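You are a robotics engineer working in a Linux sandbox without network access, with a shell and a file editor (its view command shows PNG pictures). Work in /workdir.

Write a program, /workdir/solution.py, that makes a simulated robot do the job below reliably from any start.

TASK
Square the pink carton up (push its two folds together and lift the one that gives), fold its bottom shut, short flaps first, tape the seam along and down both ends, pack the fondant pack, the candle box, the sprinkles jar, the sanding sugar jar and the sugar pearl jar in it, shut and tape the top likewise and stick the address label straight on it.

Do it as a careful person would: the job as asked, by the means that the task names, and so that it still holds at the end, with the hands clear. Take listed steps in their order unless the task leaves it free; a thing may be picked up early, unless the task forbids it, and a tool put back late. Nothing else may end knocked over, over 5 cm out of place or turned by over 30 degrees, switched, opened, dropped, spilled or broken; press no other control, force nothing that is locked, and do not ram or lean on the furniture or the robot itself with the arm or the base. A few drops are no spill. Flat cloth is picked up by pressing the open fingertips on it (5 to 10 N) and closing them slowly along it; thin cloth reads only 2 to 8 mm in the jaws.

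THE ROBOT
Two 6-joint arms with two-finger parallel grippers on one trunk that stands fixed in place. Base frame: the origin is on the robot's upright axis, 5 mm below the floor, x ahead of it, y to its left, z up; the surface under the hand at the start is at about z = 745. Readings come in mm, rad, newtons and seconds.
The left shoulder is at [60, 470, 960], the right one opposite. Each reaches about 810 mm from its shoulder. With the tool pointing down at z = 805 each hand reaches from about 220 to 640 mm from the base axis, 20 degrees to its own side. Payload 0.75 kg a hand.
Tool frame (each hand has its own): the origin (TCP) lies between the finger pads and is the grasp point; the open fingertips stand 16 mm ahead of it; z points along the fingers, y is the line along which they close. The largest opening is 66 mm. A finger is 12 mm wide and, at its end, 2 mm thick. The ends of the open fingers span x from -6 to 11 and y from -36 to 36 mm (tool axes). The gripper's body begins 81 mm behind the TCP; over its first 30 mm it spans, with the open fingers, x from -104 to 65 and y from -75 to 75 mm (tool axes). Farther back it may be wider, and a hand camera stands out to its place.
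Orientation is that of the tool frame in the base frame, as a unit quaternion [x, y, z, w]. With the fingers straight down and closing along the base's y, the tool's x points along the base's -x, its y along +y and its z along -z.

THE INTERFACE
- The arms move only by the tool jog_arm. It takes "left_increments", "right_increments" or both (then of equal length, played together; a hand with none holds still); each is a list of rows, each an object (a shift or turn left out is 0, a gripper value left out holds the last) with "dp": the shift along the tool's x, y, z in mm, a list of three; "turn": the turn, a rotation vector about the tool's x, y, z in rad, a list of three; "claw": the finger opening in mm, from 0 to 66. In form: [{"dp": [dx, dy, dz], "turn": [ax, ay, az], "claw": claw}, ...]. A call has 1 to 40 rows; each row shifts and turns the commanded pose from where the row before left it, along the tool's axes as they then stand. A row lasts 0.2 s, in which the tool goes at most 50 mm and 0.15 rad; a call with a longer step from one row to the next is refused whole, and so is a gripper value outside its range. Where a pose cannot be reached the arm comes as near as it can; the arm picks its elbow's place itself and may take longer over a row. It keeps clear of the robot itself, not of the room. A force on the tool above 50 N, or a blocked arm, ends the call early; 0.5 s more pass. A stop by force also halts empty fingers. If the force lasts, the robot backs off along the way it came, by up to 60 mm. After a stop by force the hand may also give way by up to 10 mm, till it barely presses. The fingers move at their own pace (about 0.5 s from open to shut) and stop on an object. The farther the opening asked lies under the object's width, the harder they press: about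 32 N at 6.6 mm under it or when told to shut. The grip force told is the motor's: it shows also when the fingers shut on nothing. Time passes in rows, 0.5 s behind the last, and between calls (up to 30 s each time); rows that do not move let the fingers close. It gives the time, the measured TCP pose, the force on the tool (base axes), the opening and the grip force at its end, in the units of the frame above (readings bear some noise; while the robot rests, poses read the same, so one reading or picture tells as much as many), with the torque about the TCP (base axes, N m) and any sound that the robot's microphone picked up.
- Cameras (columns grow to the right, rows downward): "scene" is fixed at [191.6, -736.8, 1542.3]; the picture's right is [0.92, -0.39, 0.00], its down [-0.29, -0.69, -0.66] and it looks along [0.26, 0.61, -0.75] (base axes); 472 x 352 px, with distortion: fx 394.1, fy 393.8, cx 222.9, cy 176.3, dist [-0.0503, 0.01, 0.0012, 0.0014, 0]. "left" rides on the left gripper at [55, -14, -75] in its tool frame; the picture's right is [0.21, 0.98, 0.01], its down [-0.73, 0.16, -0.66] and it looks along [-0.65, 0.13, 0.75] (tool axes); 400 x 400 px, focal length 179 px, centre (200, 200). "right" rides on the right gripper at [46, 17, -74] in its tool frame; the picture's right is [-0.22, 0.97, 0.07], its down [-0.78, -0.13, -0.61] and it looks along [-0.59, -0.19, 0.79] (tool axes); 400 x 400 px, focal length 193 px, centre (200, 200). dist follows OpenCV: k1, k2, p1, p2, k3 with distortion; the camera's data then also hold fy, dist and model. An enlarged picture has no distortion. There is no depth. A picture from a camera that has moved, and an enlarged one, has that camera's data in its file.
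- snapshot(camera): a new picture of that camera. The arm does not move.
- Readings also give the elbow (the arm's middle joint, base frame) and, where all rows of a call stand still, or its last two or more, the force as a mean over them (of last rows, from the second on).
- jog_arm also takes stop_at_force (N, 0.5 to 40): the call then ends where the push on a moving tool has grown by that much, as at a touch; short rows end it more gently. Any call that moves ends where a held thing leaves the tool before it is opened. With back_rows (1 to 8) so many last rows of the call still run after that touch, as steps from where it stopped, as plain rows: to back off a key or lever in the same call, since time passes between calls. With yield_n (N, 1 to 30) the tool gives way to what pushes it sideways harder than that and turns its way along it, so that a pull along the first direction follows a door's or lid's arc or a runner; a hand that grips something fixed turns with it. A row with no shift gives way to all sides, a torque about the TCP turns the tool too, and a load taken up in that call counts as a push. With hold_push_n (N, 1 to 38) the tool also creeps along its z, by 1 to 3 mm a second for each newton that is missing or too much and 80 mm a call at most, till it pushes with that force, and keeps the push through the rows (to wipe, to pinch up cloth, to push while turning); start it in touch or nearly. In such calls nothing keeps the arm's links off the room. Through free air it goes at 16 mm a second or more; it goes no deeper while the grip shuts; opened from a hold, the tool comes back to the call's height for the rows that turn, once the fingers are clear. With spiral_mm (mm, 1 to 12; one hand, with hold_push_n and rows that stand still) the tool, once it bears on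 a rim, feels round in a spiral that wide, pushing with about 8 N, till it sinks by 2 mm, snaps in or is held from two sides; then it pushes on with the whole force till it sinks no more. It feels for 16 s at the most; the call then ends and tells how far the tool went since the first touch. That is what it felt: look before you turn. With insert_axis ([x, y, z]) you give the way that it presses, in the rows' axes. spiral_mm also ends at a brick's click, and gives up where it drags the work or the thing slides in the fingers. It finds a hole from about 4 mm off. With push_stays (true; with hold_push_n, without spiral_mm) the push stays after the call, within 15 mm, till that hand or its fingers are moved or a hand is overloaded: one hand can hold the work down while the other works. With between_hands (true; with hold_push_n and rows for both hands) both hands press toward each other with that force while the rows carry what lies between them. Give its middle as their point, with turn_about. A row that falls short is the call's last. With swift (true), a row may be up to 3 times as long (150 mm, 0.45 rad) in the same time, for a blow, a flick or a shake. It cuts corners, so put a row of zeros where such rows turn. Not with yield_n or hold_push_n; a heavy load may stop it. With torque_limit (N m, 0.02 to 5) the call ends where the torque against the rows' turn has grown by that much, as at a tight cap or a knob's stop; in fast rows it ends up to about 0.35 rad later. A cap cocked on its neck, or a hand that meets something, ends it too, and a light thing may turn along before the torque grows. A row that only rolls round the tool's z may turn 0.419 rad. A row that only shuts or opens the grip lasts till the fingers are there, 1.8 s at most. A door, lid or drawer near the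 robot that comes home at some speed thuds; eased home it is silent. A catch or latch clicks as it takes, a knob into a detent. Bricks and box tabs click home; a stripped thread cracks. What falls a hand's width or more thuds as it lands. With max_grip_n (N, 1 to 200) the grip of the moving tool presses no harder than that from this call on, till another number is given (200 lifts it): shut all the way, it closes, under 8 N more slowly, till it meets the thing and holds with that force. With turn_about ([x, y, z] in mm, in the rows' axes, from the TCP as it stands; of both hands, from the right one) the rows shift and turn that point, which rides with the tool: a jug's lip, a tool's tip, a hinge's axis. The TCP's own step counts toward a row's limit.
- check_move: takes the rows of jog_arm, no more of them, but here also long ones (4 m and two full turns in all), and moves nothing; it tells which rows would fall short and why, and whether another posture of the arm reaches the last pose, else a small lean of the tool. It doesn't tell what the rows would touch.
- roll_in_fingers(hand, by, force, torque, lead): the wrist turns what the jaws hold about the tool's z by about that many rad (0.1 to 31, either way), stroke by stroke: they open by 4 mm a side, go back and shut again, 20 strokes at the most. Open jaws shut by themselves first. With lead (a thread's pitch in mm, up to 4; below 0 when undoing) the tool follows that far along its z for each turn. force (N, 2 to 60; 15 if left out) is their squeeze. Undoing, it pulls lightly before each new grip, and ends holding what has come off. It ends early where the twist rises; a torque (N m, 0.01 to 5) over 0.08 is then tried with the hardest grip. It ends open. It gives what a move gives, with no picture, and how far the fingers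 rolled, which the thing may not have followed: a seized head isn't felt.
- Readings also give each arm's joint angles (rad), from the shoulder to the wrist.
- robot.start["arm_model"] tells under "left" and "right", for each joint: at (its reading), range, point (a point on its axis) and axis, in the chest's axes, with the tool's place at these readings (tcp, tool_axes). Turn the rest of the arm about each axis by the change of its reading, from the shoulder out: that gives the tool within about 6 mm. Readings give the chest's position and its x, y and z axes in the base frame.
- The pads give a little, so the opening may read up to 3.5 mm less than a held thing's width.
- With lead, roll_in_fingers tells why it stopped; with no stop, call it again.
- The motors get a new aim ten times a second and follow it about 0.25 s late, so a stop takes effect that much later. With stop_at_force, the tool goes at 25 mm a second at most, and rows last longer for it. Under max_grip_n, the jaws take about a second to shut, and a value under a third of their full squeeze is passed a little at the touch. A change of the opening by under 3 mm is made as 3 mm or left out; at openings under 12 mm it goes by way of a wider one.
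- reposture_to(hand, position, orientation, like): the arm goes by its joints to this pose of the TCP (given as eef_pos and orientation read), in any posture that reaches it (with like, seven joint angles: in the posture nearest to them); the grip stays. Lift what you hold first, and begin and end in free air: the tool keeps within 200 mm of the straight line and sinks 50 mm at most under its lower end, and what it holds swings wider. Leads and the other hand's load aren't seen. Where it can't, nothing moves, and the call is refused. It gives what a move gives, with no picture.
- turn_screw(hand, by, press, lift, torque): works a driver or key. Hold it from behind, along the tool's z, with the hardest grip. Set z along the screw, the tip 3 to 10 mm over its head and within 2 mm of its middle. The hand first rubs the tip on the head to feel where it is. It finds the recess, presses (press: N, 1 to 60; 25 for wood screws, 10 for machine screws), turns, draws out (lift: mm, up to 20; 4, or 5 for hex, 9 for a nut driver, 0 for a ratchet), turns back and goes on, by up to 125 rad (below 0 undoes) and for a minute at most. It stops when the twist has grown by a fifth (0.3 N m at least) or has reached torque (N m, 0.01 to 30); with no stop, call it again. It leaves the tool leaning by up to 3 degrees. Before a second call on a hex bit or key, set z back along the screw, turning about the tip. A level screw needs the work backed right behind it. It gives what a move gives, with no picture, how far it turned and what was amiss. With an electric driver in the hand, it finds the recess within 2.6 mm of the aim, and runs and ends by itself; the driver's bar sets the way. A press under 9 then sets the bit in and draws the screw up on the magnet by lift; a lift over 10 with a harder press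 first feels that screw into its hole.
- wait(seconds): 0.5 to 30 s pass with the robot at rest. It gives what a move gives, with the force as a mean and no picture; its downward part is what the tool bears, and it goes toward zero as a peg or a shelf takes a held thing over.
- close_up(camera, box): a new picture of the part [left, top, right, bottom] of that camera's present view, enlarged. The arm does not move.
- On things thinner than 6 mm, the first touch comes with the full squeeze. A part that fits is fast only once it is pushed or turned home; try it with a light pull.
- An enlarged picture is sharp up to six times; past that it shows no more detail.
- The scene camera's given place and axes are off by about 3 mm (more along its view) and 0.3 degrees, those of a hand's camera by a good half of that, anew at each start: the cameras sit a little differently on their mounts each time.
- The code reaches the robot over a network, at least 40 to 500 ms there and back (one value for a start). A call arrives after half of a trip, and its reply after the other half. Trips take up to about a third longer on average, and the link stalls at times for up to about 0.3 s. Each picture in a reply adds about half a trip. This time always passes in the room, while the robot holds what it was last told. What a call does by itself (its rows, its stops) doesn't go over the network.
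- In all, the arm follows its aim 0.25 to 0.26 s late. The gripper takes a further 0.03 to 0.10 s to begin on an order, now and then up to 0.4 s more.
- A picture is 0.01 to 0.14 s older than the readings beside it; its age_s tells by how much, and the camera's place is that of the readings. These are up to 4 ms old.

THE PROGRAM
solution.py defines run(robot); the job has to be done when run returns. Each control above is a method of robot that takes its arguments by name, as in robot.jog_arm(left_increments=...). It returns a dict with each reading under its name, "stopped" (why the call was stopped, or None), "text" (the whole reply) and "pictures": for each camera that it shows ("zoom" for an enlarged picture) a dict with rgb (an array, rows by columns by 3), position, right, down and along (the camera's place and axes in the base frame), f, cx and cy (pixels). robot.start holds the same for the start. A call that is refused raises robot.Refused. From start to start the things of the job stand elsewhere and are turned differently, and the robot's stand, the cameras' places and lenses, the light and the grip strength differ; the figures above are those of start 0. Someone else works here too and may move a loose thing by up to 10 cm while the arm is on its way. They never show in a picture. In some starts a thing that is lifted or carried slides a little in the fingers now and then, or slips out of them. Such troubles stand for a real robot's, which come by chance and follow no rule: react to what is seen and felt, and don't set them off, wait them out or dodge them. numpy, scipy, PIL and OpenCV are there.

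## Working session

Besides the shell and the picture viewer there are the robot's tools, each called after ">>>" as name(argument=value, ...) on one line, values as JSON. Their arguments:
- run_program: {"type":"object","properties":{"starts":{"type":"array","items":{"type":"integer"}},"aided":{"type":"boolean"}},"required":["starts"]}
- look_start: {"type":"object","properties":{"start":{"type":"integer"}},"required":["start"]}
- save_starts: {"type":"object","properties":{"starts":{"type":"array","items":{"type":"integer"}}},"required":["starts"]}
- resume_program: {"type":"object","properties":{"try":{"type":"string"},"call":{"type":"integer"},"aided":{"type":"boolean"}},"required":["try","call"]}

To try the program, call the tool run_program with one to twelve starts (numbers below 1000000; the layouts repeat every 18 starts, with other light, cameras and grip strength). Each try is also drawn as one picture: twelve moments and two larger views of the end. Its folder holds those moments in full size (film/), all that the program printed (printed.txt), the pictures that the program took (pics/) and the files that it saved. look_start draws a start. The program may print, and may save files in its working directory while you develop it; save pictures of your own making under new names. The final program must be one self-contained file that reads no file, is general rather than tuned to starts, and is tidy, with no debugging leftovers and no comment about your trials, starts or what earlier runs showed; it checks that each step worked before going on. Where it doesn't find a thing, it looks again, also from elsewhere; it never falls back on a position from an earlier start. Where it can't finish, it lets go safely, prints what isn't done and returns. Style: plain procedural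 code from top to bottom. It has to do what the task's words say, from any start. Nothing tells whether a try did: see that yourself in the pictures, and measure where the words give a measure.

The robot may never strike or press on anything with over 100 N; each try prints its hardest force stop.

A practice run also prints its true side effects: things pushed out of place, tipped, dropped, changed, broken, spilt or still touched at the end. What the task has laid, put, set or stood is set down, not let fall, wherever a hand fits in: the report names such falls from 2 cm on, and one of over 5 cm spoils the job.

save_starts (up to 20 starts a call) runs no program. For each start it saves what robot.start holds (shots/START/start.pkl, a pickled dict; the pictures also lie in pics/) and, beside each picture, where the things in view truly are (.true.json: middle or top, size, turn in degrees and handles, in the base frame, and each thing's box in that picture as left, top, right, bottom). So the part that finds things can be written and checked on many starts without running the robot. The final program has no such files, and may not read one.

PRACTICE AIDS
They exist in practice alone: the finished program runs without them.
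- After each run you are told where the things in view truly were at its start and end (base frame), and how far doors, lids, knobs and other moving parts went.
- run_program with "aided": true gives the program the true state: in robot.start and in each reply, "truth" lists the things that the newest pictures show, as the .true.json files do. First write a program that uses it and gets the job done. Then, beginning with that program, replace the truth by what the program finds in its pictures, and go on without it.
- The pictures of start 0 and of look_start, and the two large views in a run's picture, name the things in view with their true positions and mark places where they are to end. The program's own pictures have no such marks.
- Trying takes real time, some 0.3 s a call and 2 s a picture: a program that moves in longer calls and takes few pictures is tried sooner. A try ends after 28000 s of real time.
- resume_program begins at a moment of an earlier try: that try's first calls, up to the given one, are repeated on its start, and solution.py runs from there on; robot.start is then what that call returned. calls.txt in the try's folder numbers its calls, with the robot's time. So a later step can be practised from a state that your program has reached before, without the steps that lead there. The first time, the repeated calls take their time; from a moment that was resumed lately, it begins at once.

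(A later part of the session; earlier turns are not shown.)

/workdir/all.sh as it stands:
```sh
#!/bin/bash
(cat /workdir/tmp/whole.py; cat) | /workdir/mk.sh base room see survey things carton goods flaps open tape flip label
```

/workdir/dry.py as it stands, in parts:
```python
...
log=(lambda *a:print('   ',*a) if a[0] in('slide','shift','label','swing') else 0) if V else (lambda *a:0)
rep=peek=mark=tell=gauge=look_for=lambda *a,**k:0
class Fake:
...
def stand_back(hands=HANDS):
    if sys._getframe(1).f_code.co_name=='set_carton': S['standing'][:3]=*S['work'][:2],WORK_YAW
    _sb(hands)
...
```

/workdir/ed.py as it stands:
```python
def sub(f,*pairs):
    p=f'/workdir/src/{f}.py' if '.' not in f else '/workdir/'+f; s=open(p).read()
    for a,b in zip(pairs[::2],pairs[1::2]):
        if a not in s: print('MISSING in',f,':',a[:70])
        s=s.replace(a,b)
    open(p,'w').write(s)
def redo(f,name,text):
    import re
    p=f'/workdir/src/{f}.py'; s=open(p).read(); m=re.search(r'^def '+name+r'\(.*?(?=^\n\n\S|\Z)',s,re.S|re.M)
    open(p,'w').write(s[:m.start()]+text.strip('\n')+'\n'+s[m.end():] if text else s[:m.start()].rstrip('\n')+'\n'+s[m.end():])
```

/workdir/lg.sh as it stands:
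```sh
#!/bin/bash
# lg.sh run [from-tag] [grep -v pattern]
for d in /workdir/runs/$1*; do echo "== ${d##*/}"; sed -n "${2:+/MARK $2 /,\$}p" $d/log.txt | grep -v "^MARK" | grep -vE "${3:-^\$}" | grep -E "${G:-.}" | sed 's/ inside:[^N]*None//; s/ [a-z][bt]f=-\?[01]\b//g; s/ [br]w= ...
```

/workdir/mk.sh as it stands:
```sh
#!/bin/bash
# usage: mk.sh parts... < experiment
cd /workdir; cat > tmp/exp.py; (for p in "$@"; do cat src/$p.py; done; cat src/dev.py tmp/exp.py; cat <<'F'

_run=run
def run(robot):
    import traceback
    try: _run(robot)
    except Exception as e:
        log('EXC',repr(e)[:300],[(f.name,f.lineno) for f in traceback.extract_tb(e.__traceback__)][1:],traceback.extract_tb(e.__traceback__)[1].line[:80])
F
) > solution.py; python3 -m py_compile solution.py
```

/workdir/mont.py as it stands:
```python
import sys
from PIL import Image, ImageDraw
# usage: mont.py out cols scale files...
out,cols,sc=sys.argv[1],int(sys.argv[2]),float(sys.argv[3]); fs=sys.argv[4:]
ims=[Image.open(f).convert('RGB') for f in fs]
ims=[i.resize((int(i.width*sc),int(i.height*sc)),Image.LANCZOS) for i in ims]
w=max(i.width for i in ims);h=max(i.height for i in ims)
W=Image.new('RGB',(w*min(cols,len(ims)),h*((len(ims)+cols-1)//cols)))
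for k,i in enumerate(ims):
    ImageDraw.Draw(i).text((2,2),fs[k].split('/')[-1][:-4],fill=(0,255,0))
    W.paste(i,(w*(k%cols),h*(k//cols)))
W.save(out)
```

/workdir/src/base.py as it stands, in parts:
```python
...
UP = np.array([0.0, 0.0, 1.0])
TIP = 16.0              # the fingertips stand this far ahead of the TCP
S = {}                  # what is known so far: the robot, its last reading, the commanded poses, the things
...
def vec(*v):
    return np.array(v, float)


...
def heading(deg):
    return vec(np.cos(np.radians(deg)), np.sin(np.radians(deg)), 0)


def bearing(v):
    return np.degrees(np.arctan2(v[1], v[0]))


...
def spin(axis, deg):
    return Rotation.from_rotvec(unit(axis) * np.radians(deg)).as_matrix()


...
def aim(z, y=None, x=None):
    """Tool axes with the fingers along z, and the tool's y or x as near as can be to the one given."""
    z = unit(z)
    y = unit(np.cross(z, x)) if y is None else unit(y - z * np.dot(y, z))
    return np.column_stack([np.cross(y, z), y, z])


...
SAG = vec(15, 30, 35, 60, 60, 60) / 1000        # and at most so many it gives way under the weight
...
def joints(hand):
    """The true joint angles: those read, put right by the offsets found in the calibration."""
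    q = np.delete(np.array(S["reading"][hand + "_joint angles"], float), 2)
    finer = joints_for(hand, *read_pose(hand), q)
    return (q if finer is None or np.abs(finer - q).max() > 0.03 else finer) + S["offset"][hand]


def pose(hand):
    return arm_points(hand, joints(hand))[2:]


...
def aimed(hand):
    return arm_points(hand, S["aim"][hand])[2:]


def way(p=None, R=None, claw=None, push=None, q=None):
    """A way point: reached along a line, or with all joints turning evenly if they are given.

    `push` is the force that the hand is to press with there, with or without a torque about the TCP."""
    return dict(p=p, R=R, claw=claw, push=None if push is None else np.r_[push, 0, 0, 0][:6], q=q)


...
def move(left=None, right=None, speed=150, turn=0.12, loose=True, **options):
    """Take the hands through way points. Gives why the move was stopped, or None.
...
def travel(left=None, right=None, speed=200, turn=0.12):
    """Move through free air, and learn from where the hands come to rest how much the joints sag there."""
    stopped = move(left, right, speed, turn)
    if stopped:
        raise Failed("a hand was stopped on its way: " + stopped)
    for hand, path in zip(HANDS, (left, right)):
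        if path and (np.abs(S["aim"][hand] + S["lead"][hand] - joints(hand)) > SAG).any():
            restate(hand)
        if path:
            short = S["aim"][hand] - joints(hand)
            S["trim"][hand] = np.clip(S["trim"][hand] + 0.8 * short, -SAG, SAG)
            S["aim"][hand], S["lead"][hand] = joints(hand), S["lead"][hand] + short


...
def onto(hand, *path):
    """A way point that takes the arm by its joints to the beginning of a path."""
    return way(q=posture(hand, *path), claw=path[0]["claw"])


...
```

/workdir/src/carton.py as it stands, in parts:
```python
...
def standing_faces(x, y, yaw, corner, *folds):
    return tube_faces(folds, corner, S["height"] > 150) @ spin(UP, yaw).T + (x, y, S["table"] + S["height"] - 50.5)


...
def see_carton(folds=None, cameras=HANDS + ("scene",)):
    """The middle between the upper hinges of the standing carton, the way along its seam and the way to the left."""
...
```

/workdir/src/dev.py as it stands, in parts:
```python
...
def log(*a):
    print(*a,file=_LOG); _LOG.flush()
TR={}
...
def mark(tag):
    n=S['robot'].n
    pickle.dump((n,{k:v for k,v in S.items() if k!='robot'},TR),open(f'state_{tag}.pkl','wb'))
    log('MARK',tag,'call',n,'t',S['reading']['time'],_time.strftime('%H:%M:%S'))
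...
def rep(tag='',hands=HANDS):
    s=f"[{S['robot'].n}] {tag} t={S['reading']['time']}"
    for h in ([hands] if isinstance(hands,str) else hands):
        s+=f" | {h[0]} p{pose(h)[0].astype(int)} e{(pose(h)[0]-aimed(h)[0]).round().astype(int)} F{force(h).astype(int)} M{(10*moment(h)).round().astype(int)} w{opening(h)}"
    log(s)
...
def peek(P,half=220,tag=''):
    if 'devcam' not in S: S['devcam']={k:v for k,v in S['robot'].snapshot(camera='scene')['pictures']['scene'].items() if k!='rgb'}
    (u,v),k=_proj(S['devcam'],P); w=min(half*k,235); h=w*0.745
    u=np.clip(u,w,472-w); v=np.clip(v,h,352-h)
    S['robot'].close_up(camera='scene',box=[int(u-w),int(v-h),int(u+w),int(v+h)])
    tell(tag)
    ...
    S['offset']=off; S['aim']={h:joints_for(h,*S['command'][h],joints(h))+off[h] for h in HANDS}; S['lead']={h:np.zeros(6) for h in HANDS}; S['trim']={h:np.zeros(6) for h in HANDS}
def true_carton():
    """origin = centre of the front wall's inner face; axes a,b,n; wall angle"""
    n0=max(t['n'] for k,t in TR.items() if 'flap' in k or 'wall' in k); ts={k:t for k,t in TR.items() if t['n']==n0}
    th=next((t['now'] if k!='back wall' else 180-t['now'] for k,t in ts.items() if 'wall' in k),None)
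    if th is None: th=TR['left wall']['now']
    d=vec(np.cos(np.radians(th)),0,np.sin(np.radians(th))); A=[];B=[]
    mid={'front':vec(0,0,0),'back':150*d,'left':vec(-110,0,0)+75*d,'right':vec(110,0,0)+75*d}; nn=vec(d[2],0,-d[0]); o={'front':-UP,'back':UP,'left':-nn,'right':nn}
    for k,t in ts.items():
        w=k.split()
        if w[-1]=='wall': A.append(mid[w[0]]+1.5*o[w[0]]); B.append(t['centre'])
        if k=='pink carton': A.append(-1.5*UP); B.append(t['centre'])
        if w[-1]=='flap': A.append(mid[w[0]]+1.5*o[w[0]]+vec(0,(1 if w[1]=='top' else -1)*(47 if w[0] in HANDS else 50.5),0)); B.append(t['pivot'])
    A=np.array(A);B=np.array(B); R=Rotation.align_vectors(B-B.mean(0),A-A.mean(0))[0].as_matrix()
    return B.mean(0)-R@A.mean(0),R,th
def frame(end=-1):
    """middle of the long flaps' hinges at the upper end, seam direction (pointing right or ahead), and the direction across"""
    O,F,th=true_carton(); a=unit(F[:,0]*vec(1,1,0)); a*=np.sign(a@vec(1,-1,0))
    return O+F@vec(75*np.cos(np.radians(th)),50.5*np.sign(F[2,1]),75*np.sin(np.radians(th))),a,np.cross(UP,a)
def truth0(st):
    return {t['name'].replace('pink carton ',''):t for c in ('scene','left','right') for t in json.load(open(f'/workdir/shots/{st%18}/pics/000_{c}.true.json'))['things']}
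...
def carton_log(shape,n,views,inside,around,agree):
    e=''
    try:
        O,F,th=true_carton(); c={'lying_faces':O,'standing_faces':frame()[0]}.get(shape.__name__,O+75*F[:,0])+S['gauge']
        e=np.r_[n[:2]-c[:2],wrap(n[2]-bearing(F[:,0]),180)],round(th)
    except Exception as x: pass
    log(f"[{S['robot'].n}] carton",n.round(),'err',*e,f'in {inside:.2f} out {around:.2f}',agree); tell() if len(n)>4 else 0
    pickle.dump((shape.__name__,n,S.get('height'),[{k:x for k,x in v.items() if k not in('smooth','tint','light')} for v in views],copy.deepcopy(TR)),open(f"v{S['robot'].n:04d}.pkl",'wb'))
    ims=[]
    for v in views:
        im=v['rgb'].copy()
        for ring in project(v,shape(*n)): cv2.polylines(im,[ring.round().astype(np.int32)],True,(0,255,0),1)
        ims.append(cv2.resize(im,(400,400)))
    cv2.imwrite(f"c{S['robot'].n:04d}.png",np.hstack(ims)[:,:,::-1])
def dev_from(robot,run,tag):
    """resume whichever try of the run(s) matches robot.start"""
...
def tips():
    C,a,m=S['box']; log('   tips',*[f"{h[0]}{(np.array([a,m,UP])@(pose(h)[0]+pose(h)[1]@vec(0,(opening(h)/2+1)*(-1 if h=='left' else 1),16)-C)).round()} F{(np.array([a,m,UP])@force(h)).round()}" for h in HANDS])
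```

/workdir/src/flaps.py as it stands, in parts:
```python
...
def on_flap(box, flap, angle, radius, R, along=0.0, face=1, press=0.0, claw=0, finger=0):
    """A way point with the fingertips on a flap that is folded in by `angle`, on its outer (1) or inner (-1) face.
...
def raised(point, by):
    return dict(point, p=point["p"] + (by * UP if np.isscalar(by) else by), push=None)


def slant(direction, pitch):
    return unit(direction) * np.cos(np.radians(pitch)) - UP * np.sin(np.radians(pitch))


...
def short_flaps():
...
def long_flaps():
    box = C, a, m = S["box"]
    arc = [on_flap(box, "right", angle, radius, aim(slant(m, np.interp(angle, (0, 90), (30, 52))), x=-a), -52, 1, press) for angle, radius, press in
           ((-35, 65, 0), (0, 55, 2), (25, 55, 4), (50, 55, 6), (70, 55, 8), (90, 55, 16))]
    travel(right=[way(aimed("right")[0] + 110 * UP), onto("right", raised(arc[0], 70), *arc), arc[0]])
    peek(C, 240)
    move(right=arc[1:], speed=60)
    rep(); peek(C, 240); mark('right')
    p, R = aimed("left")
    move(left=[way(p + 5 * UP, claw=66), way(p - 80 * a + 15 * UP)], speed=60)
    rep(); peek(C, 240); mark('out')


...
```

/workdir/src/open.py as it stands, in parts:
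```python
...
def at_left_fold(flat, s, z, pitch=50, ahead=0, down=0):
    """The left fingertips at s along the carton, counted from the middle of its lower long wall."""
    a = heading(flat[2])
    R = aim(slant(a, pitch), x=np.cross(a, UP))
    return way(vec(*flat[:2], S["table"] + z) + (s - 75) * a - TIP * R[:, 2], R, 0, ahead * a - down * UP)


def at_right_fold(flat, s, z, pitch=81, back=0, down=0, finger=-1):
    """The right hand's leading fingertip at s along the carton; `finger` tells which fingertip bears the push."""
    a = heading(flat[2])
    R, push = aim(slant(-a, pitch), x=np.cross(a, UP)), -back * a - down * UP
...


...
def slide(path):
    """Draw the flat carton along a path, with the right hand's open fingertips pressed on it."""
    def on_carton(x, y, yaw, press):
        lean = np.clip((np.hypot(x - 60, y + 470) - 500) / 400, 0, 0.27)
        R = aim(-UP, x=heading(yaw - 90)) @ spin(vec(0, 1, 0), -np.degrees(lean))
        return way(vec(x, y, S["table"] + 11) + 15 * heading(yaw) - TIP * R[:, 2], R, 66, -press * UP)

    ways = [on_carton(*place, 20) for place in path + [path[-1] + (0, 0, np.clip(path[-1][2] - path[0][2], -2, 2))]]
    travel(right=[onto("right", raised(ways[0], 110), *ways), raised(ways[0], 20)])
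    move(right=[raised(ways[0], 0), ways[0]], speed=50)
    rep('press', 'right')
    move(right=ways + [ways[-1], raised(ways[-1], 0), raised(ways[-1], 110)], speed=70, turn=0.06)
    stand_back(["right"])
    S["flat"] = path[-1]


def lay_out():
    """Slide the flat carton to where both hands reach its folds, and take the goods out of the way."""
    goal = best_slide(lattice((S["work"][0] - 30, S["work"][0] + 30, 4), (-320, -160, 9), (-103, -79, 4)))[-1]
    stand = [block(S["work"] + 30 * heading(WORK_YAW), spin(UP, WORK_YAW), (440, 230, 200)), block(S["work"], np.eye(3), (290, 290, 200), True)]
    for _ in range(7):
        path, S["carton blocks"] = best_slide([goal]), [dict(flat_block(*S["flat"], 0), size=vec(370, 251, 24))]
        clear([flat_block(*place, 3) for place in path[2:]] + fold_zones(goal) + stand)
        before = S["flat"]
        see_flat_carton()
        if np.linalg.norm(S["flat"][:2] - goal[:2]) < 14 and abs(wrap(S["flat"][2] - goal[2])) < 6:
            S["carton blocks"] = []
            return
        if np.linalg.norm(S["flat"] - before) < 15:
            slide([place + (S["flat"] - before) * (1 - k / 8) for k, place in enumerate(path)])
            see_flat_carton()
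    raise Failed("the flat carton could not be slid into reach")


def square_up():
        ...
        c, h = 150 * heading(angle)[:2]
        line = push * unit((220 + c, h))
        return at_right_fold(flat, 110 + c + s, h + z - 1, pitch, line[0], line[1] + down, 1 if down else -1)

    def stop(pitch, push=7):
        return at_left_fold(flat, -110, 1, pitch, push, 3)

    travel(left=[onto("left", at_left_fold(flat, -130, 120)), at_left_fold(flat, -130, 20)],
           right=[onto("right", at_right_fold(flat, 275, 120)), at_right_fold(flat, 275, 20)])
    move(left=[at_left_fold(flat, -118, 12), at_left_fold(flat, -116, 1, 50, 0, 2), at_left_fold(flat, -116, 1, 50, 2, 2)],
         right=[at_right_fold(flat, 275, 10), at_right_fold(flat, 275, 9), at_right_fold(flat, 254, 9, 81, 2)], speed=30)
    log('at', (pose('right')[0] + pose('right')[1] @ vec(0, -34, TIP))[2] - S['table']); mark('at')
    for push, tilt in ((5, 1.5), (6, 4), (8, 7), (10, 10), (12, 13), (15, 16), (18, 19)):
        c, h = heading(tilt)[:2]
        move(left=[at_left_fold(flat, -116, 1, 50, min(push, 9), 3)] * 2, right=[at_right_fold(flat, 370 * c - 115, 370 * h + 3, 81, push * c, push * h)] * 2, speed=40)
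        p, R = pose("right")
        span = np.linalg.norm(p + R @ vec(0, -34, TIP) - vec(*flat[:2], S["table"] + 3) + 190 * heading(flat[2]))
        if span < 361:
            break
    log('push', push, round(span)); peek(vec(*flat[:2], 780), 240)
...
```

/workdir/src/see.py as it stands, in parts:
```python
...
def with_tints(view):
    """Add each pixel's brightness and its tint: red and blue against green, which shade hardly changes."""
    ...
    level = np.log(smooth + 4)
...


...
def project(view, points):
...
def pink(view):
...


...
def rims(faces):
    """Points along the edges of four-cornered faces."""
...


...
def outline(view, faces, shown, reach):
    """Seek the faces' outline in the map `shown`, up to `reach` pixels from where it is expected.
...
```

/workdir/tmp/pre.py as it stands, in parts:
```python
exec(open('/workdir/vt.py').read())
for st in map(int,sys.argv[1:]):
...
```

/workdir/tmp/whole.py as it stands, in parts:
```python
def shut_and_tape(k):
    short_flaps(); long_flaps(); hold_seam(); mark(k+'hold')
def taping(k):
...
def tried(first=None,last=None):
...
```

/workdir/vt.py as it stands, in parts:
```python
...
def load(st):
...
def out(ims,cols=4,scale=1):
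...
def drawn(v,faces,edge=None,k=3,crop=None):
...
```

View /workdir/tmp/a.png

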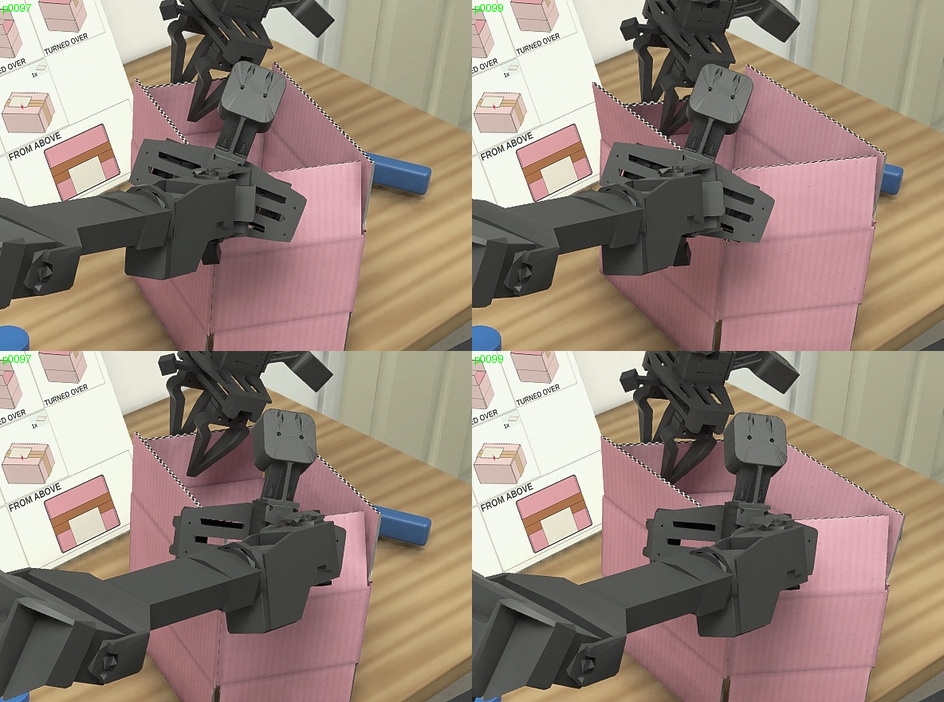

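```bash
cd /workdir && python3 - <<'E'
from ed import *
redo('flaps','short_flaps','''
def fold_far_flap():
    """Hold the carton by its near flap, draw the far one in, and take that end's edge between the right fingers."""
    box = C, a, m = S["box"] = see_carton()
    start, R = min(S["standing"][4], S["standing"][6], 0) - 5, aim(-0.8 * m - UP, x=-m)
    gather = ((start - 20, 65 - start / 2, 0), (start, 58, 0.5), (0, 55, 1))
    hold = [on_flap(box, "near", angle, radius, R, 15, 1, press, 50, 1) for angle, radius, press in gather] + [on_flap(box, "near", 3, 55, R, 15)]
    pull = [on_flap(box, "far", angle, radius, aim(np.interp(angle, (-40, 75), (0.5, 0)) * m - UP, x=m), -8, 1, press, 50, 1)
            for angle, radius, press in gather + ((25, 58, 2), (50, 58, 3), (75, 54, 4), (100, 50, 4))]
    travel(left=[onto("left", raised(hold[0], 50), *hold), hold[0]], right=[onto("right", raised(pull[0], 50), *pull), pull[0]])
    move(left=hold[1:] + [way()] * 3, right=pull[1:3], speed=60)
    move(left=[dict(hold[-1], push=np.r_[press * a, 0, 0, 0]) for press in (2, 2.5, 1.5, 0)], right=pull[3:], speed=60)
    tips(); peek(C, 240)
    move(right=[raised(pull[-1], 55), astride(16, 48, 60), astride(16, 0, 60)], speed=80)
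    if S["height"] > 150:
        move(right=[astride(16, -30, 60, 4), astride(8, -30, 19, 4)] + [astride(8, -30, 19, 4)] * 10, speed=60)
        tips(); peek(C, 240)
        move(right=astride(13, -30, 30, 4))
    else:
        move(right=[astride(16, -20, 60, 12), astride(20, -20, 48, 12)], speed=60)
    tips(); peek(C, 240); mark('far')
    travel(left=[way(claw=40), way(), raised(hold[-1], -60 * R[:, 2])])


def astride(inside, height, claw, press=0):
    """A way point with one of the right fingers outside the far wall and the other over the far flap."""
    C, a, m = S["box"]
    return way(C + (111.5 - inside) * a + (height + TIP - 3.5) * UP, aim(-UP, x=m), claw, -press * UP)


def fold_near_flap():
    """Push the near flap in with one finger of the left hand, the other one passing outside the left flap."""
    box = C, a, m = S["box"]

    def fork(angle, radius, press, along, roll=0, claw=66):
        return on_flap(box, "near", angle, radius, spin(slant(a, 24), roll) @ aim(slant(a, 24), x=-UP), along, 1, press, claw, -1)

    push = [fork(*step) for step in ((-25, 65, 0, 30), (0, 60, 1, 27), (25, 57, 2, 22), (50, 54, 3, 20), (75, 50, 5, 18), (94, 48, 14, 16))]
    travel(left=[onto("left", raised(push[0], 60), *push), push[0]])
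    for i, j in ((1, 3), (3, 4), (4, 7)):
        move(left=push[i:j], speed=60)
        tips(); peek(C, 240)
    if S["height"] < 150:
        move(left=[fork(94, 47, 10, 30, 15), fork(95, 47, 10, 30, 50), fork(95, 47, 10, 30, 80, 54), fork(95, 47, 13, 30, 90, 42)], speed=40)
        tips(); peek(C, 240)
    mark('fork')
    move(right=[astride(16, -20, 60), astride(16, 10, 60), astride(16, 90, 60)], speed=80)
''')
sub('flaps','travel(right=[way(aimed("right")[0] + 110 * UP), onto(','travel(right=[onto(')
sub('tmp/whole.py','short_flaps();','fold_far_flap(); fold_near_flap();')
E
./all.sh <<'E'
def run(robot):
    dev_from(robot,'075_start','set'); tried('bshut','bshut')
E
```

```text
(no output)
```

>>> resume_program(try="075_start6", call=91, aided=true)

```text
start 6: the program ran to its end; ended at 228 s after 36 calls; force stops 0; side effects: order carton left bottom is still touched; order carton front bottom is still touched; picture: runs/083_start6/film.png
truly, at the start (base frame, mm): pink carton middle [432.0, -75.0, 740.0], turned -91.0 degrees; fondant pack middle [306.0, 216.0, 754.0], turned 5.0 degrees; pink carton inside top [387.0, -74.0, 817.0], turned -91.0 degrees; candle box middle [445.0, 245.0, 751.0], turned 86.0 degrees; sprinkles jar middle [333.0, 128.0, 772.0], turned -109.0 degrees; sanding sugar jar middle [458.0, 92.0, 772.0], turned 113.0 degrees; sugar pearl jar middle [368.0, 320.0, 772.0], turned 46.0 degrees; address label middle [582.0, 206.0, 813.0], turned -80.0 degrees; pink carton left bottom flap middle [348.0, -38.0, 747.0], turned to 0.0 degrees (shut 90.0, open 0.0); pink carton front bottom flap middle [343.0, -73.0, 740.0], turned to 0.0 degrees (shut 90.0, open 0.0); pink carton back bottom flap middle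 [339.0, -223.0, 749.0], turned to 0.0 degrees (shut 90.0, open 0.0); pink carton left wall middle [433.0, -40.0, 747.0], turned to 2.0 degrees (shut 90.0, open 0.0); pink carton back wall middle [428.0, -225.0, 749.0], turned to 178.0 degrees (shut 90.0, open 0.0); pink carton left top flap middle [518.0, -42.0, 747.0], turned to 0.0 degrees (shut 90.0, open 0.0); pink carton front top flap middle [521.0, -78.0, 740.0], turned to 0.0 degrees (shut 90.0, open 0.0); label feeder middle [608.0, 210.0, 776.0], turned -80.0 degrees
truly, at the end (base frame, mm): pink carton middle [433.0, -192.0, 860.0], turned -24.0 degrees; fondant pack middle [306.0, 216.0, 754.0], turned 5.0 degrees; pink carton inside top [462.0, -129.0, 915.0], turned -24.0 degrees; candle box middle [445.0, 245.0, 751.0], turned 86.0 degrees; sprinkles jar middle [333.0, 128.0, 772.0], turned -109.0 degrees; sanding sugar jar middle [458.0, 92.0, 772.0], turned 113.0 degrees; sugar pearl jar middle [368.0, 320.0, 772.0], turned 46.0 degrees; address label middle [582.0, 206.0, 813.0], turned -80.0 degrees; pink carton left bottom flap middle [394.0, -98.0, 909.0], turned to 102.2 degrees (shut 90.0, open 0.0); pink carton front bottom flap middle [427.0, -207.0, 947.0], turned to -4.2 degrees (shut 90.0, open 0.0); pink carton right bottom flap middle [529.0, -159.0, 918.0], turned to 88.2 degrees (shut 90.0, open 0.0); pink carton left wall middle [362.0, -77.0, 871.0], turned to 90.1 degrees (shut 90.0, open 0.0); pink carton back wall middle [495.0, -53.0, 882.0], turned to 89.9 degrees (shut 90.0, open 0.0); pink carton back bottom flap middle [490.0, -64.0, 970.0], turned to -1.1 degrees (shut 90.0, open 0.0); pink carton front top flap middle [442.0, -173.0, 774.0], turned to 12.7 degrees (shut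 90.0, open 0.0); pink carton left top flap middle [367.0, -66.0, 787.0], turned to 0.0 degrees (shut 90.0, open 0.0)
truly, parts that move: pink carton left bottom flap turns from 90 (shut) to 0 (open) degrees: 0 at the start, -10.3 to 104 on the way, 102.2 at the end; pink carton front bottom flap turns from 90 (shut) to 0 (open) degrees: 0 at the start, -4.2 to 1.4 on the way, -4.2 at the end; pink carton back bottom flap turns from 90 (shut) to 0 (open) degrees: 0 at the start, -1.5 to 0.5 on the way, -1.1 at the end; pink carton left wall turns from 90 (shut) to 0 (open) degrees: 2 at the start, 2 to 94.5 on the way, 90.1 at the end; pink carton back wall turns from 90 (shut) to 0 (open) degrees: 178 at the start, 85.5 to 178 on the way, 89.9 at the end; pink carton left top flap turns from 90 (shut) to 0 (open) degrees: 0 at the start, -0.1 to 0 on the way, 0 at the end; pink carton front top flap turns from 90 (shut) to 0 (open) degrees: 0 at the start, -7 to 12.7 on the way, 12.7 at the end; pink carton right bottom flap turns from 90 (shut) to 0 (open) degrees: 0 at the start, 0 to 156.3 on the way, 88.2 at the end
```

```bash
cd /workdir && ./lg.sh 083
```

```text
== 083_start6
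[94] carton [420 -165 -17 89 -2 -1 4 2] err [0.5 0.3 -1.5] 87 in 0.73 out 0.02 [72 44 90]
[94] TRUE lw=87 carton:[402 -239 865] y-15 t90
 tips l[-108 16 52] F[7 -4 -0] r[65 -7 -13] F[0 0 6]
[98] TRUE rbf=105 lw=87 carton:[405 -239 865] y-14 t90
 tips l[-111 15 53] F[-1 1 -0] r[113 0 -37] F[-9 -9 3]
[101] TRUE bbf=-2 rbf=156 lw=86 carton:[402 -238 865] y-13 t90
 tips l[-110 15 53] F[0 2 0] r[112 -1 -41] F[11 11 2]
[103] TRUE bbf=-2 rbf=146 lw=86 carton:[402 -238 865] y-13 t90
[105] restate left [-2 -49 -2 9 6 -4] [0 -47 -3 9 3 -4]
 [106] stopped in row 19 (right hand): the held thing left the tool; the commanded pose is now the measured one
 tips l[-94 16 56] F[-11 12 2] r[119 -8 -39] F[5 2 -3]
[109] TRUE lbf=12 rbf=144 lw=91 carton:[410 -235 867] y-20 t90
 tips l[-82 7 41] F[-13 12 4] r[124 -11 -38] F[6 1 -4]
[111] TRUE lbf=25 rbf=143 lw=91 carton:[413 -239 865] y-20 t90
 [112] stopped in row 4 (right hand): the held thing left the tool; the commanded pose is now the measured one
 tips l[-65 6 0] F[1 -2 15] r[120 -7 -36] F[3 1 -5]
[114] TRUE bbf=-2 lbf=104 rbf=145 lw=87 carton:[406 -230 866] y-21 t90
[117] TRUE bbf=-2 lbf=103 rbf=95 btf=2 lw=87 carton:[407 -230 865] y-21 t90
[118] | l p[372 -92 918] e[12 2 1] F[1 1 13] w65.7 | r p[364 -186 926] e[3 -6 -5] F[-7 -13 16] w0.0
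[119] TRUE lbf=104 rbf=94 ftf=-3 lw=87 carton:[448 -176 865] y-2 t90
[120] | l p[284 -72 936] e[1 -1 4] F[2 -13 -3] w65.9 | r p[363 -181 925] e[3 -2 -5] F[-3 -6 14] w0.0
[121] TRUE lbf=62 rbf=88 ftf=-7 lw=88 carton:[448 -172 864] y-2 t90
[123] hold | l p[423 -152 907] e[-1 8 -21] F[6 -7 15] w65.7 | r p[358 -184 911] e[-3 -4 -19] F[-1 -2 0] w0.0
[124] TRUE fbf=-3 lbf=101 rbf=88 ftf=12 lw=90 carton:[433 -192 860] y-24 t81
[126] restate right [16 0 -5 -19 -3 25] [5 -1 -9 2 -1 4]
END ok
far=103 fork=114 right=119 out=121 bhold=127 bshut=127 
```

```bash
cd /workdir && python3 - <<'E'
from ed import *
sub('flaps','''    def fork(angle, radius, press, along, roll=0, claw=66):
        return on_flap(box, "near", angle, radius, spin(slant(a, 24), roll) @ aim(slant(a, 24), x=-UP), along, 1, press, claw, -1)

    push = [fork(*step) for step in ((-25, 65, 0, 30), (0, 60, 1, 27), (25, 57, 2, 22), (50, 54, 3, 20), (75, 50, 5, 18), (94, 48, 14, 16))]''',
'''    def fork(angle, radius, along, ahead, down, roll=0, claw=66):
        R = spin(slant(a, 24), roll) @ aim(slant(a, 24), x=-UP)
        return pushing(on_flap(box, "near", angle, radius, R, along, claw=claw, finger=-1), ahead * a - down * UP)

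    push = [fork(*step) for step in ((-25, 65, 36, 0, 0), (0, 62, 36, 1, 0), (25, 62, 30, 3, 1), (50, 62, 20, 3, 2), (75, 56, 14, 1.5, 4), (94, 48, 12, 1, 14))]''',
'fork(94, 47, 10, 30, 15), fork(95, 47, 10, 30, 50), fork(95, 47, 10, 30, 80, 54), fork(95, 47, 13, 30, 90, 42)','fork(95, 47, 30, 0, 10, roll, claw) for roll, claw in ((15, 66), (50, 66), (80, 54), (90, 42))',
'dict(hold[-1], push=np.r_[press * a, 0, 0, 0])','pushing(hold[-1], press * a)',
'def slant(','''def pushing(point, push):
    return dict(point, push=np.r_[push, 0, 0, 0])


def slant(''')
E
./all.sh <<'E'
def run(robot):
    dev_from(robot,'075_start','set'); tried('bshut','bshut')
E
```

```text
(no output)
```

>>> resume_program(try="075_start6", call=91, aided=true)

```text
start 6: the program ran to its end; ended at 227 s after 34 calls; force stops 0; side effects: order carton back bottom is still touched; order carton front bottom is still touched; picture: runs/084_start6/film.png
truly, at the start (base frame, mm): pink carton middle [432.0, -75.0, 740.0], turned -91.0 degrees; fondant pack middle [306.0, 216.0, 754.0], turned 5.0 degrees; pink carton inside top [387.0, -74.0, 817.0], turned -91.0 degrees; candle box middle [445.0, 245.0, 751.0], turned 86.0 degrees; sprinkles jar middle [333.0, 128.0, 772.0], turned -109.0 degrees; sanding sugar jar middle [458.0, 92.0, 772.0], turned 113.0 degrees; sugar pearl jar middle [368.0, 320.0, 772.0], turned 46.0 degrees; address label middle [582.0, 206.0, 813.0], turned -80.0 degrees; pink carton left bottom flap middle [348.0, -38.0, 747.0], turned to 0.0 degrees (shut 90.0, open 0.0); pink carton front bottom flap middle [343.0, -73.0, 740.0], turned to 0.0 degrees (shut 90.0, open 0.0); pink carton back bottom flap middle [339.0, -223.0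, 749.0], turned to 0.0 degrees (shut 90.0, open 0.0); pink carton left wall middle [433.0, -40.0, 747.0], turned to 2.0 degrees (shut 90.0, open 0.0); pink carton back wall middle [428.0, -225.0, 749.0], turned to 178.0 degrees (shut 90.0, open 0.0); pink carton left top flap middle [518.0, -42.0, 747.0], turned to 0.0 degrees (shut 90.0, open 0.0); pink carton front top flap middle [521.0, -78.0, 740.0], turned to 0.0 degrees (shut 90.0, open 0.0); label feeder middle [608.0, 210.0, 776.0], turned -80.0 degrees
truly, at the end (base frame, mm): pink carton middle [411.0, -237.0, 865.0], turned -18.0 degrees; fondant pack middle [306.0, 216.0, 754.0], turned 5.0 degrees; pink carton inside top [434.0, -163.0, 909.0], turned -18.0 degrees; candle box middle [445.0, 245.0, 751.0], turned 86.0 degrees; sprinkles jar middle [333.0, 128.0, 772.0], turned -109.0 degrees; sanding sugar jar middle [458.0, 92.0, 772.0], turned 113.0 degrees; sugar pearl jar middle [368.0, 320.0, 772.0], turned 46.0 degrees; address label middle [582.0, 206.0, 813.0], turned -80.0 degrees; pink carton front bottom flap middle [422.0, -200.0, 915.0], turned to 90.3 degrees (shut 90.0, open 0.0); pink carton back bottom flap middle [448.0, -127.0, 915.0], turned to 90.3 degrees (shut 90.0, open 0.0); pink carton left bottom flap middle [365.0, -142.0, 911.0], turned to 90.0 degrees (shut 90.0, open 0.0); pink carton right bottom flap middle [506.0, -185.0, 911.0], turned to 90.1 degrees (shut 90.0, open 0.0); pink carton back wall middle [460.0, -91.0, 865.0], turned to 91.1 degrees (shut 90.0, open 0.0); pink carton left wall middle [329.0, -130.0, 865.0], turned to 88.9 degrees (shut 90.0, open 0.0); pink carton front top flap middle [411.0, -237.0, 776.0], turned to 0.2 degrees (shut 90.0, open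 0.0); pink carton back top flap middle [460.0, -91.0, 776.0], turned to 0.2 degrees (shut 90.0, open 0.0)
truly, parts that move: pink carton left bottom flap turns from 90 (shut) to 0 (open) degrees: 0 at the start, -9.8 to 105.3 on the way, 90 at the end; pink carton front bottom flap turns from 90 (shut) to 0 (open) degrees: 0 at the start, 0 to 90.4 on the way, 90.3 at the end; pink carton back bottom flap turns from 90 (shut) to 0 (open) degrees: 0 at the start, -1.5 to 90.3 on the way, 90.3 at the end; pink carton left wall turns from 90 (shut) to 0 (open) degrees: 2 at the start, 2 to 94.6 on the way, 88.9 at the end; pink carton back wall turns from 90 (shut) to 0 (open) degrees: 178 at the start, 85.4 to 178 on the way, 91.1 at the end; pink carton left top flap turns from 90 (shut) to 0 (open) degrees: 0 at the start, -0.1 to 0 on the way, -0 at the end; pink carton front top flap turns from 90 (shut) to 0 (open) degrees: 0 at the start, 0 to 1.2 on the way, 0.2 at the end; pink carton right bottom flap turns from 90 (shut) to 0 (open) degrees: 0 at the start, 0 to 158.1 on the way, 90.1 at the end
```

```bash
cd /workdir && ./lg.sh 084 | tail -n +9
```

```text
[103] TRUE bbf=-2 rbf=147 lw=86 carton:[402 -238 865] y-14 t90
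[105] restate left [-3 -52 4 8 4 -5] [-2 -47 -2 8 3 -5]
 [106] stopped in row 8 (right hand): the held thing left the tool; the commanded pose is now the measured one
 tips l[-87 31 60] F[-12 12 1] r[122 -9 -39] F[5 2 -5]
[109] TRUE lbf=14 rbf=145 lw=92 carton:[411 -233 868] y-22 t90
 tips l[-66 18 46] F[-12 12 2] r[124 -10 -39] F[5 2 -6]
[111] TRUE lbf=38 rbf=144 lw=88 carton:[410 -239 865] y-20 t90
 tips l[-55 18 -5] F[4 -4 14] r[118 -5 -39] F[4 4 -5]
[113] TRUE lbf=105 rbf=145 lw=88 carton:[406 -236 866] y-18 t90
[116] TRUE lbf=105 rbf=101 lw=87 carton:[405 -235 865] y-18 t90
[117] | l p[377 -86 915] e[19 12 -3] F[0 4 16] w64.5 | r p[370 -177 954] e[9 3 24] F[-15 -19 33] w0.0
[118] TRUE fbf=59 lbf=105 rbf=89 btf=7 lw=88 carton:[421 -225 865] y-15 t90
[119] | l p[284 -74 934] e[2 0 2] F[1 -13 -4] w65.9 | r p[365 -176 929] e[4 3 -2] F[0 -1 12] w0.0
[120] TRUE fbf=90 lbf=90 rbf=90 lw=88 carton:[416 -231 865] y-13 t90
[122] hold | l p[433 -157 934] e[9 3 6] F[0 6 18] w65.7 | r p[365 -178 928] e[5 2 -2] F[0 -4 13] w0.0
[123] TRUE bbf=90 fbf=90 lbf=90 rbf=91 lw=89 carton:[411 -237 865] y-18 t90
END ok
far=103 fork=113 right=118 out=120 bhold=125 bshut=125 
```

```bash
cd /workdir && python3 mont.py tmp/a.png 2 1 runs/084_start6/p0116.png runs/084_start6/p0118.png
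```

```text
(no output)
```

View /workdir/tmp/a.png

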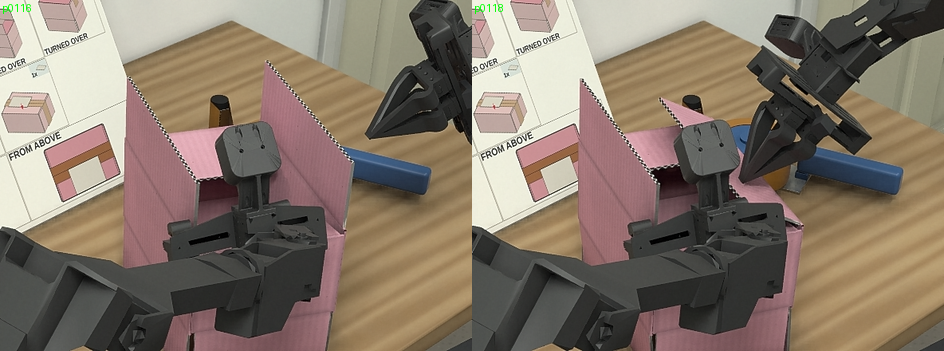

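```bash
cd /workdir && python3 - <<'E'
from ed import *
redo('flaps','long_flaps','''
def fold_right_flap():
    """Fold the right flap over the short ones, and draw the left hand out as it comes down."""
    box = C, a, m = S["box"]
    arc = [on_flap(box, "right", angle, radius, aim(slant(m, np.interp(angle, (0, 90), (30, 52))), x=-a), -52, 1, press) for angle, radius, press in
           ((-35, 65, 0), (0, 55, 2), (25, 55, 4), (50, 55, 6), (65, 55, 7), (75, 55, 9), (90, 55, 16))]
    travel(right=[onto("right", raised(arc[0], 70), *arc), arc[0]])
    move(right=arc[1:-2], speed=60)
    rep(); peek(C, 240); mark('right')
    p = aimed("left")[0]
    move(left=[way(p + 3 * UP - 15 * a, claw=66), way(p - 50 * a + 10 * UP), way(p - 80 * a + 15 * UP)], right=arc[-2:], speed=60)
    rep(); peek(C, 240); mark('out')
''')
sub('tmp/whole.py','long_flaps()','fold_right_flap()')
redo('open','slide','''
def slide(path, press):
    """Draw the flat carton along a path, with the right hand's open fingertips pressed on it."""
    def on_carton(x, y, yaw):
        return way(vec(x, y, S["table"] + 11 + TIP) + 33 * heading(yaw), aim(-UP, x=heading(yaw)), 66, -press * UP)

    ways = [on_carton(*place) for place in path + [path[-1] + (0, 0, np.clip(path[-1][2] - path[0][2], -2, 2))]]
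    travel(right=[onto("right", raised(ways[0], 110), *ways), raised(ways[0], 20)])
    move(right=[raised(ways[0], 0), ways[0]], speed=50)
    rep('press', 'right')
    move(right=ways, speed=70, turn=0.06)
    rep('slid', 'right')
    move(right=[raised(ways[-1], 0)] * 2 + [raised(ways[-1], 110)], speed=70)
    stand_back(["right"])
    S["flat"] = path[-1]
''')
sub('open','for k, place in enumerate(path)])','for k, place in enumerate(path)], 10)',
'''    move(left=[at_left_fold(flat, -118, 12), at_left_fold(flat, -116, 1, 50, 0, 2), at_left_fold(flat, -116, 1, 50, 2, 2)],
         right=[at_right_fold(flat, 275, 10), at_right_fold(flat, 275, 9), at_right_fold(flat, 254, 9, 81, 2)], speed=30)
''','''    move(left=[at_left_fold(flat, -118, 12), at_left_fold(flat, -116, 1, 50, 0, 2), at_left_fold(flat, -116, 1, 50, 2, 2)], speed=30)
    for s in (280, 274, 268):
        travel(right=at_right_fold(flat, s, 9.5), speed=30)
        log('at', s, (pose('right')[0] + pose('right')[1] @ vec(0, -34, TIP))[2] - S['table'])
    move(right=at_right_fold(flat, 254, 9.5, 81, 2), speed=30)
''','at_right_fold(flat, 275, 120)), at_right_fold(flat, 275, 20)','at_right_fold(flat, 290, 120)), at_right_fold(flat, 290, 16)')
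sub('base','(np.abs(S["aim"][hand] + S["lead"][hand] - joints(hand)) > SAG).any()','(np.abs(S["aim"][hand] + S["lead"][hand] - joints(hand)) > SAG + vec(0, 0.025, 0, 0, 0, 0)).any()')
sub('dry.py','rep=peek=mark','restate=tips=rep=peek=mark')
E
cat > tmp/cv.py <<'E'
exec(open('/workdir/vt.py').read())
src=open('/workdir/src/dev.py').read(); exec(src[src.index('def true_carton'):src.index('def truth0')])
def case(f):
    global TR
    d=f.rsplit('/',1)[0]; S.update(pickle.load(open(sorted(glob.glob(d+'/state_*.pkl'))[-1],'rb'))[1])
    name,n,S['height'],views,TR=pickle.load(open(f,'rb')); views=[with_tints(v) for v in views]
    if name!='standing_faces': return name,n,views,None
    C,a,m=frame(); O,F,th=true_carton(); C=C+S['gauge']; folds=[]
    for o in (-a,m,a,-m):
        c=[t for k,t in TR.items() if 'flap' in k and ('top' in k)==(F[2,1]>0)]
        side={'front':-F[:,2],'back':F[:,2],'left':-F[:,0],'right':F[:,0]}
        folds.append(max(c,key=lambda t:side[t['name'].split()[2]]@o)['now'])
    d=F@vec(np.cos(np.radians(th)),0,np.sin(np.radians(th)))
    return name,n,views,np.r_[C[:2],bearing(a),(bearing(d)-bearing(a))%180,folds,C[2]-S['table']]
E
python3 - <<'E'
exec(open('/workdir/tmp/cv.py').read())
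for f in sorted(glob.glob('/workdir/runs/075_start0/v0*.pkl')):
    name,n,views,t=case(f)
    if t is not None: print(f[-9:],t.round(),(n-t[:8]).round())
name,n,views,t=case('/workdir/runs/075_start0/v0241.pkl')
ims=[drawn(v,standing_faces(*t[:8]),k=3 if v['camera']=='scene' else 1.2 and 1,crop=400) for v in views]
name,n,views,t=case('/workdir/runs/075_start0/v0124.pkl')
ims+=[drawn(v,standing_faces(*t[:8]),k=2 if v['camera']=='scene' else 1,crop=400) for v in views]
out(ims,3)
E
```

```text
v0109.pkl [ 524. -227.  -84.   89.   -0.    0.   -0.    1.  176.] [ 1. -3.  1.  2.  2.  3.  5. -0.]
v0115.pkl [ 433. -166.  -24.   88.    0.    0.   -0.   -1.  176.] [ 6. -2. -2. -2.  1.  5.  8.  1.]
v0121.pkl [ 414. -165.  -15.   87.    0.    0.   -0.   -0.  176.] [ 2.  3. -1.  1. -0.  5.  3. -3.]
v0124.pkl [ 414. -165.  -15.   87.    0.    0.   -0.   -0.  176.] [ 2.  4. -1.  1. -0.  6.  3. -5.]
v0153.pkl [ 413. -166.  -16.   90.   90.   90.   90.   90.  176.] [ 1.  1. -1.  2.  0. -2.  0. -0.]
v0176.pkl [ 422. -163.  -11.   90.   90.   90.   90.   90.  176.] [ 1.  1.  1. -1.  0.  1. -6.  4.]
v0188.pkl [ 416. -163.  -10.   90.    0.    1.   -0.    1.  102.] [ 2.  2. -0. -0.  5.  7.  4.  4.]
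v0194.pkl [ 414. -162.  -15.   90.    0.    1.   -0.    0.  102.] [ 2.  1.  0. -0.  3.  7.  4.  2.]
v0197.pkl [ 414. -162.  -15.   90.    0.    1.   -0.    0.  102.] [ 2.  1.  0. -0.  3.  6.  4.  2.]
v0203.pkl [ 413. -164.  -15.   90.    0.  -54.   -0.  -46.  102.] [ 1.  0.  0.  0.  5. -4.  4. 43.]
v0210.pkl [ 412. -162.  -13.   90.  -44.  -54.  -38.  -46.  102.] [ 0. -2.  1. -1.  2. -3.  3. 53.]
v0227.pkl [ 412. -162.  -13.   90.  -44.  -54.  -38.  -46.  102.] [ 1. -2.  0. -1.  1. -5.  4. 65.]
v0241.pkl [ 412. -162.  -13.   90.  -44.  -54.  -38.  -46.  102.] [ 2.  0.  0. -0.  0. -8.  4. 78.]
```

View /workdir/tmp/a.png

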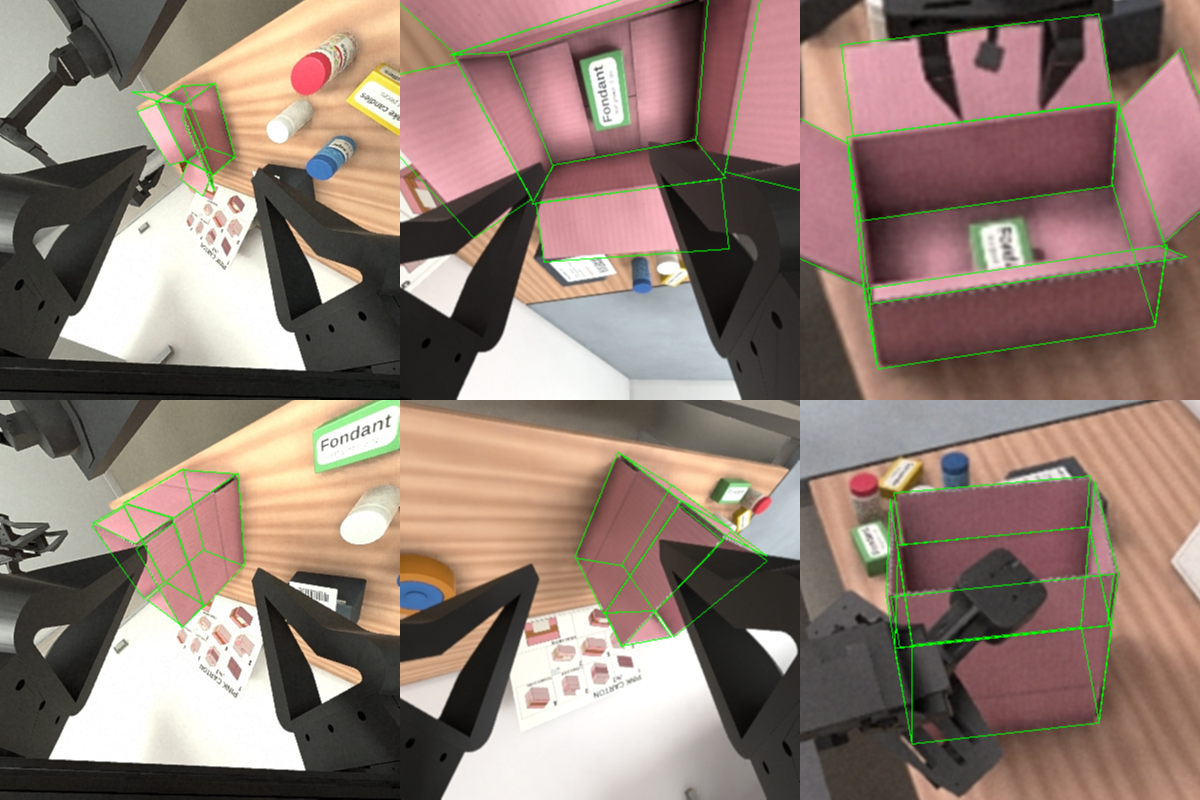

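```bash
cd /workdir && python3 -W ignore - <<'E'
exec(open('/workdir/tmp/cv.py').read())
D={}
for f in sorted(glob.glob('/workdir/runs/075_start*/v0*.pkl')):
    name,n,views,t=case(f)
    if t is None or abs(t[3]-90)>9 or abs(t[8]-S['height'])>4: continue
    faces=standing_faces(*t[:8])
    for v in views:
        found,at,nor=outline(v,faces,pink(v),4); P=rims(faces).reshape(-1,3)[found]
        mm=((at-project(v,P))*nor).sum(1)*((P-v['eye'])@v['axes'][:,2])/v['f']
        for k,x in zip(found,mm):
            face,e=k//32,k//8%4
            cls=('wall','flap')[face%2]+('foot','side','top','side')[e]+('' if face%2 or e else ('S','T')[S['height']>150])
            D.setdefault(cls,{}).setdefault((f.split('/')[3][9:],v['camera'][0]),[]).append(x)
K=sorted({k for d in D.values() for k in d},key=lambda k:k[::-1]); print(' '*10,*[f'{a+b:>8}' for a,b in K])
for c,d in sorted(D.items()): print(f'{c:10}',*[f'{np.median(d[k]):4.1f}/{len(d[k]):<3}' if k in d else ' '*8 for k in K])
name,n,views,t=case('/workdir/runs/075_start3/v0185.pkl')
ims=[drawn(dict(v,rgb=np.uint8(np.nan_to_num(pink(v)[...,None]*vec(255,255,255),nan=0)+np.isnan(pink(v))[...,None]*vec(0,0,120))),standing_faces(*t[:8]),k=2 if v['camera']=='scene' else 1,crop=400) for v in views]
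name,n,views,t=case('/workdir/runs/075_start0/v0210.pkl')
ims+=[drawn(dict(v,rgb=np.uint8(np.nan_to_num(pink(v)[...,None]*vec(255,255,255),nan=0)+np.isnan(pink(v))[...,None]*vec(0,0,120))),standing_faces(*t[:8]),k=2 if v['camera']=='scene' else 1,crop=400) for v in views]
out(ims,3,.8)
E
```

```text
                 0l      12l       3l       6l       0r      12r       3r       6r       0s      12s       3s       6s
flapfoot    0.1/17  -0.8/4   -1.6/9    1.3/3    0.4/29   0.9/5    1.9/23   0.5/3   -0.5/31   0.0/8   -3.3/20          
flapside   -0.5/317 -0.4/67  -0.7/146 -0.7/68  -0.7/211 -1.9/53  -1.9/80  -1.3/60  -1.1/223 -2.0/104 -2.1/80  -1.4/94 
flaptop    -1.9/154 -1.5/33  -1.3/62  -1.4/32  -3.7/114 -2.5/32  -2.5/35  -2.1/24  -2.7/191 -1.4/49  -1.8/62  -1.5/46 
wallfootS  -2.4/45                             -0.5/38                              1.5/6                             
wallfootT  -0.9/25  -2.2/43  -0.6/49  -0.5/42  -0.3/28  -1.2/35  -1.3/49  -0.7/22  -1.8/14  -3.3/13  -0.8/21  -1.5/46 
wallside   -2.6/187 -3.5/107 -3.0/147 -2.4/98  -1.5/171 -2.7/97  -2.5/157 -1.9/83  -1.9/127 -3.3/60  -3.1/119 -3.8/96 
walltop     0.1/16           -1.7/6            -1.5/19           -1.9/1            -0.5/34   1.5/17  -2.2/14          
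```

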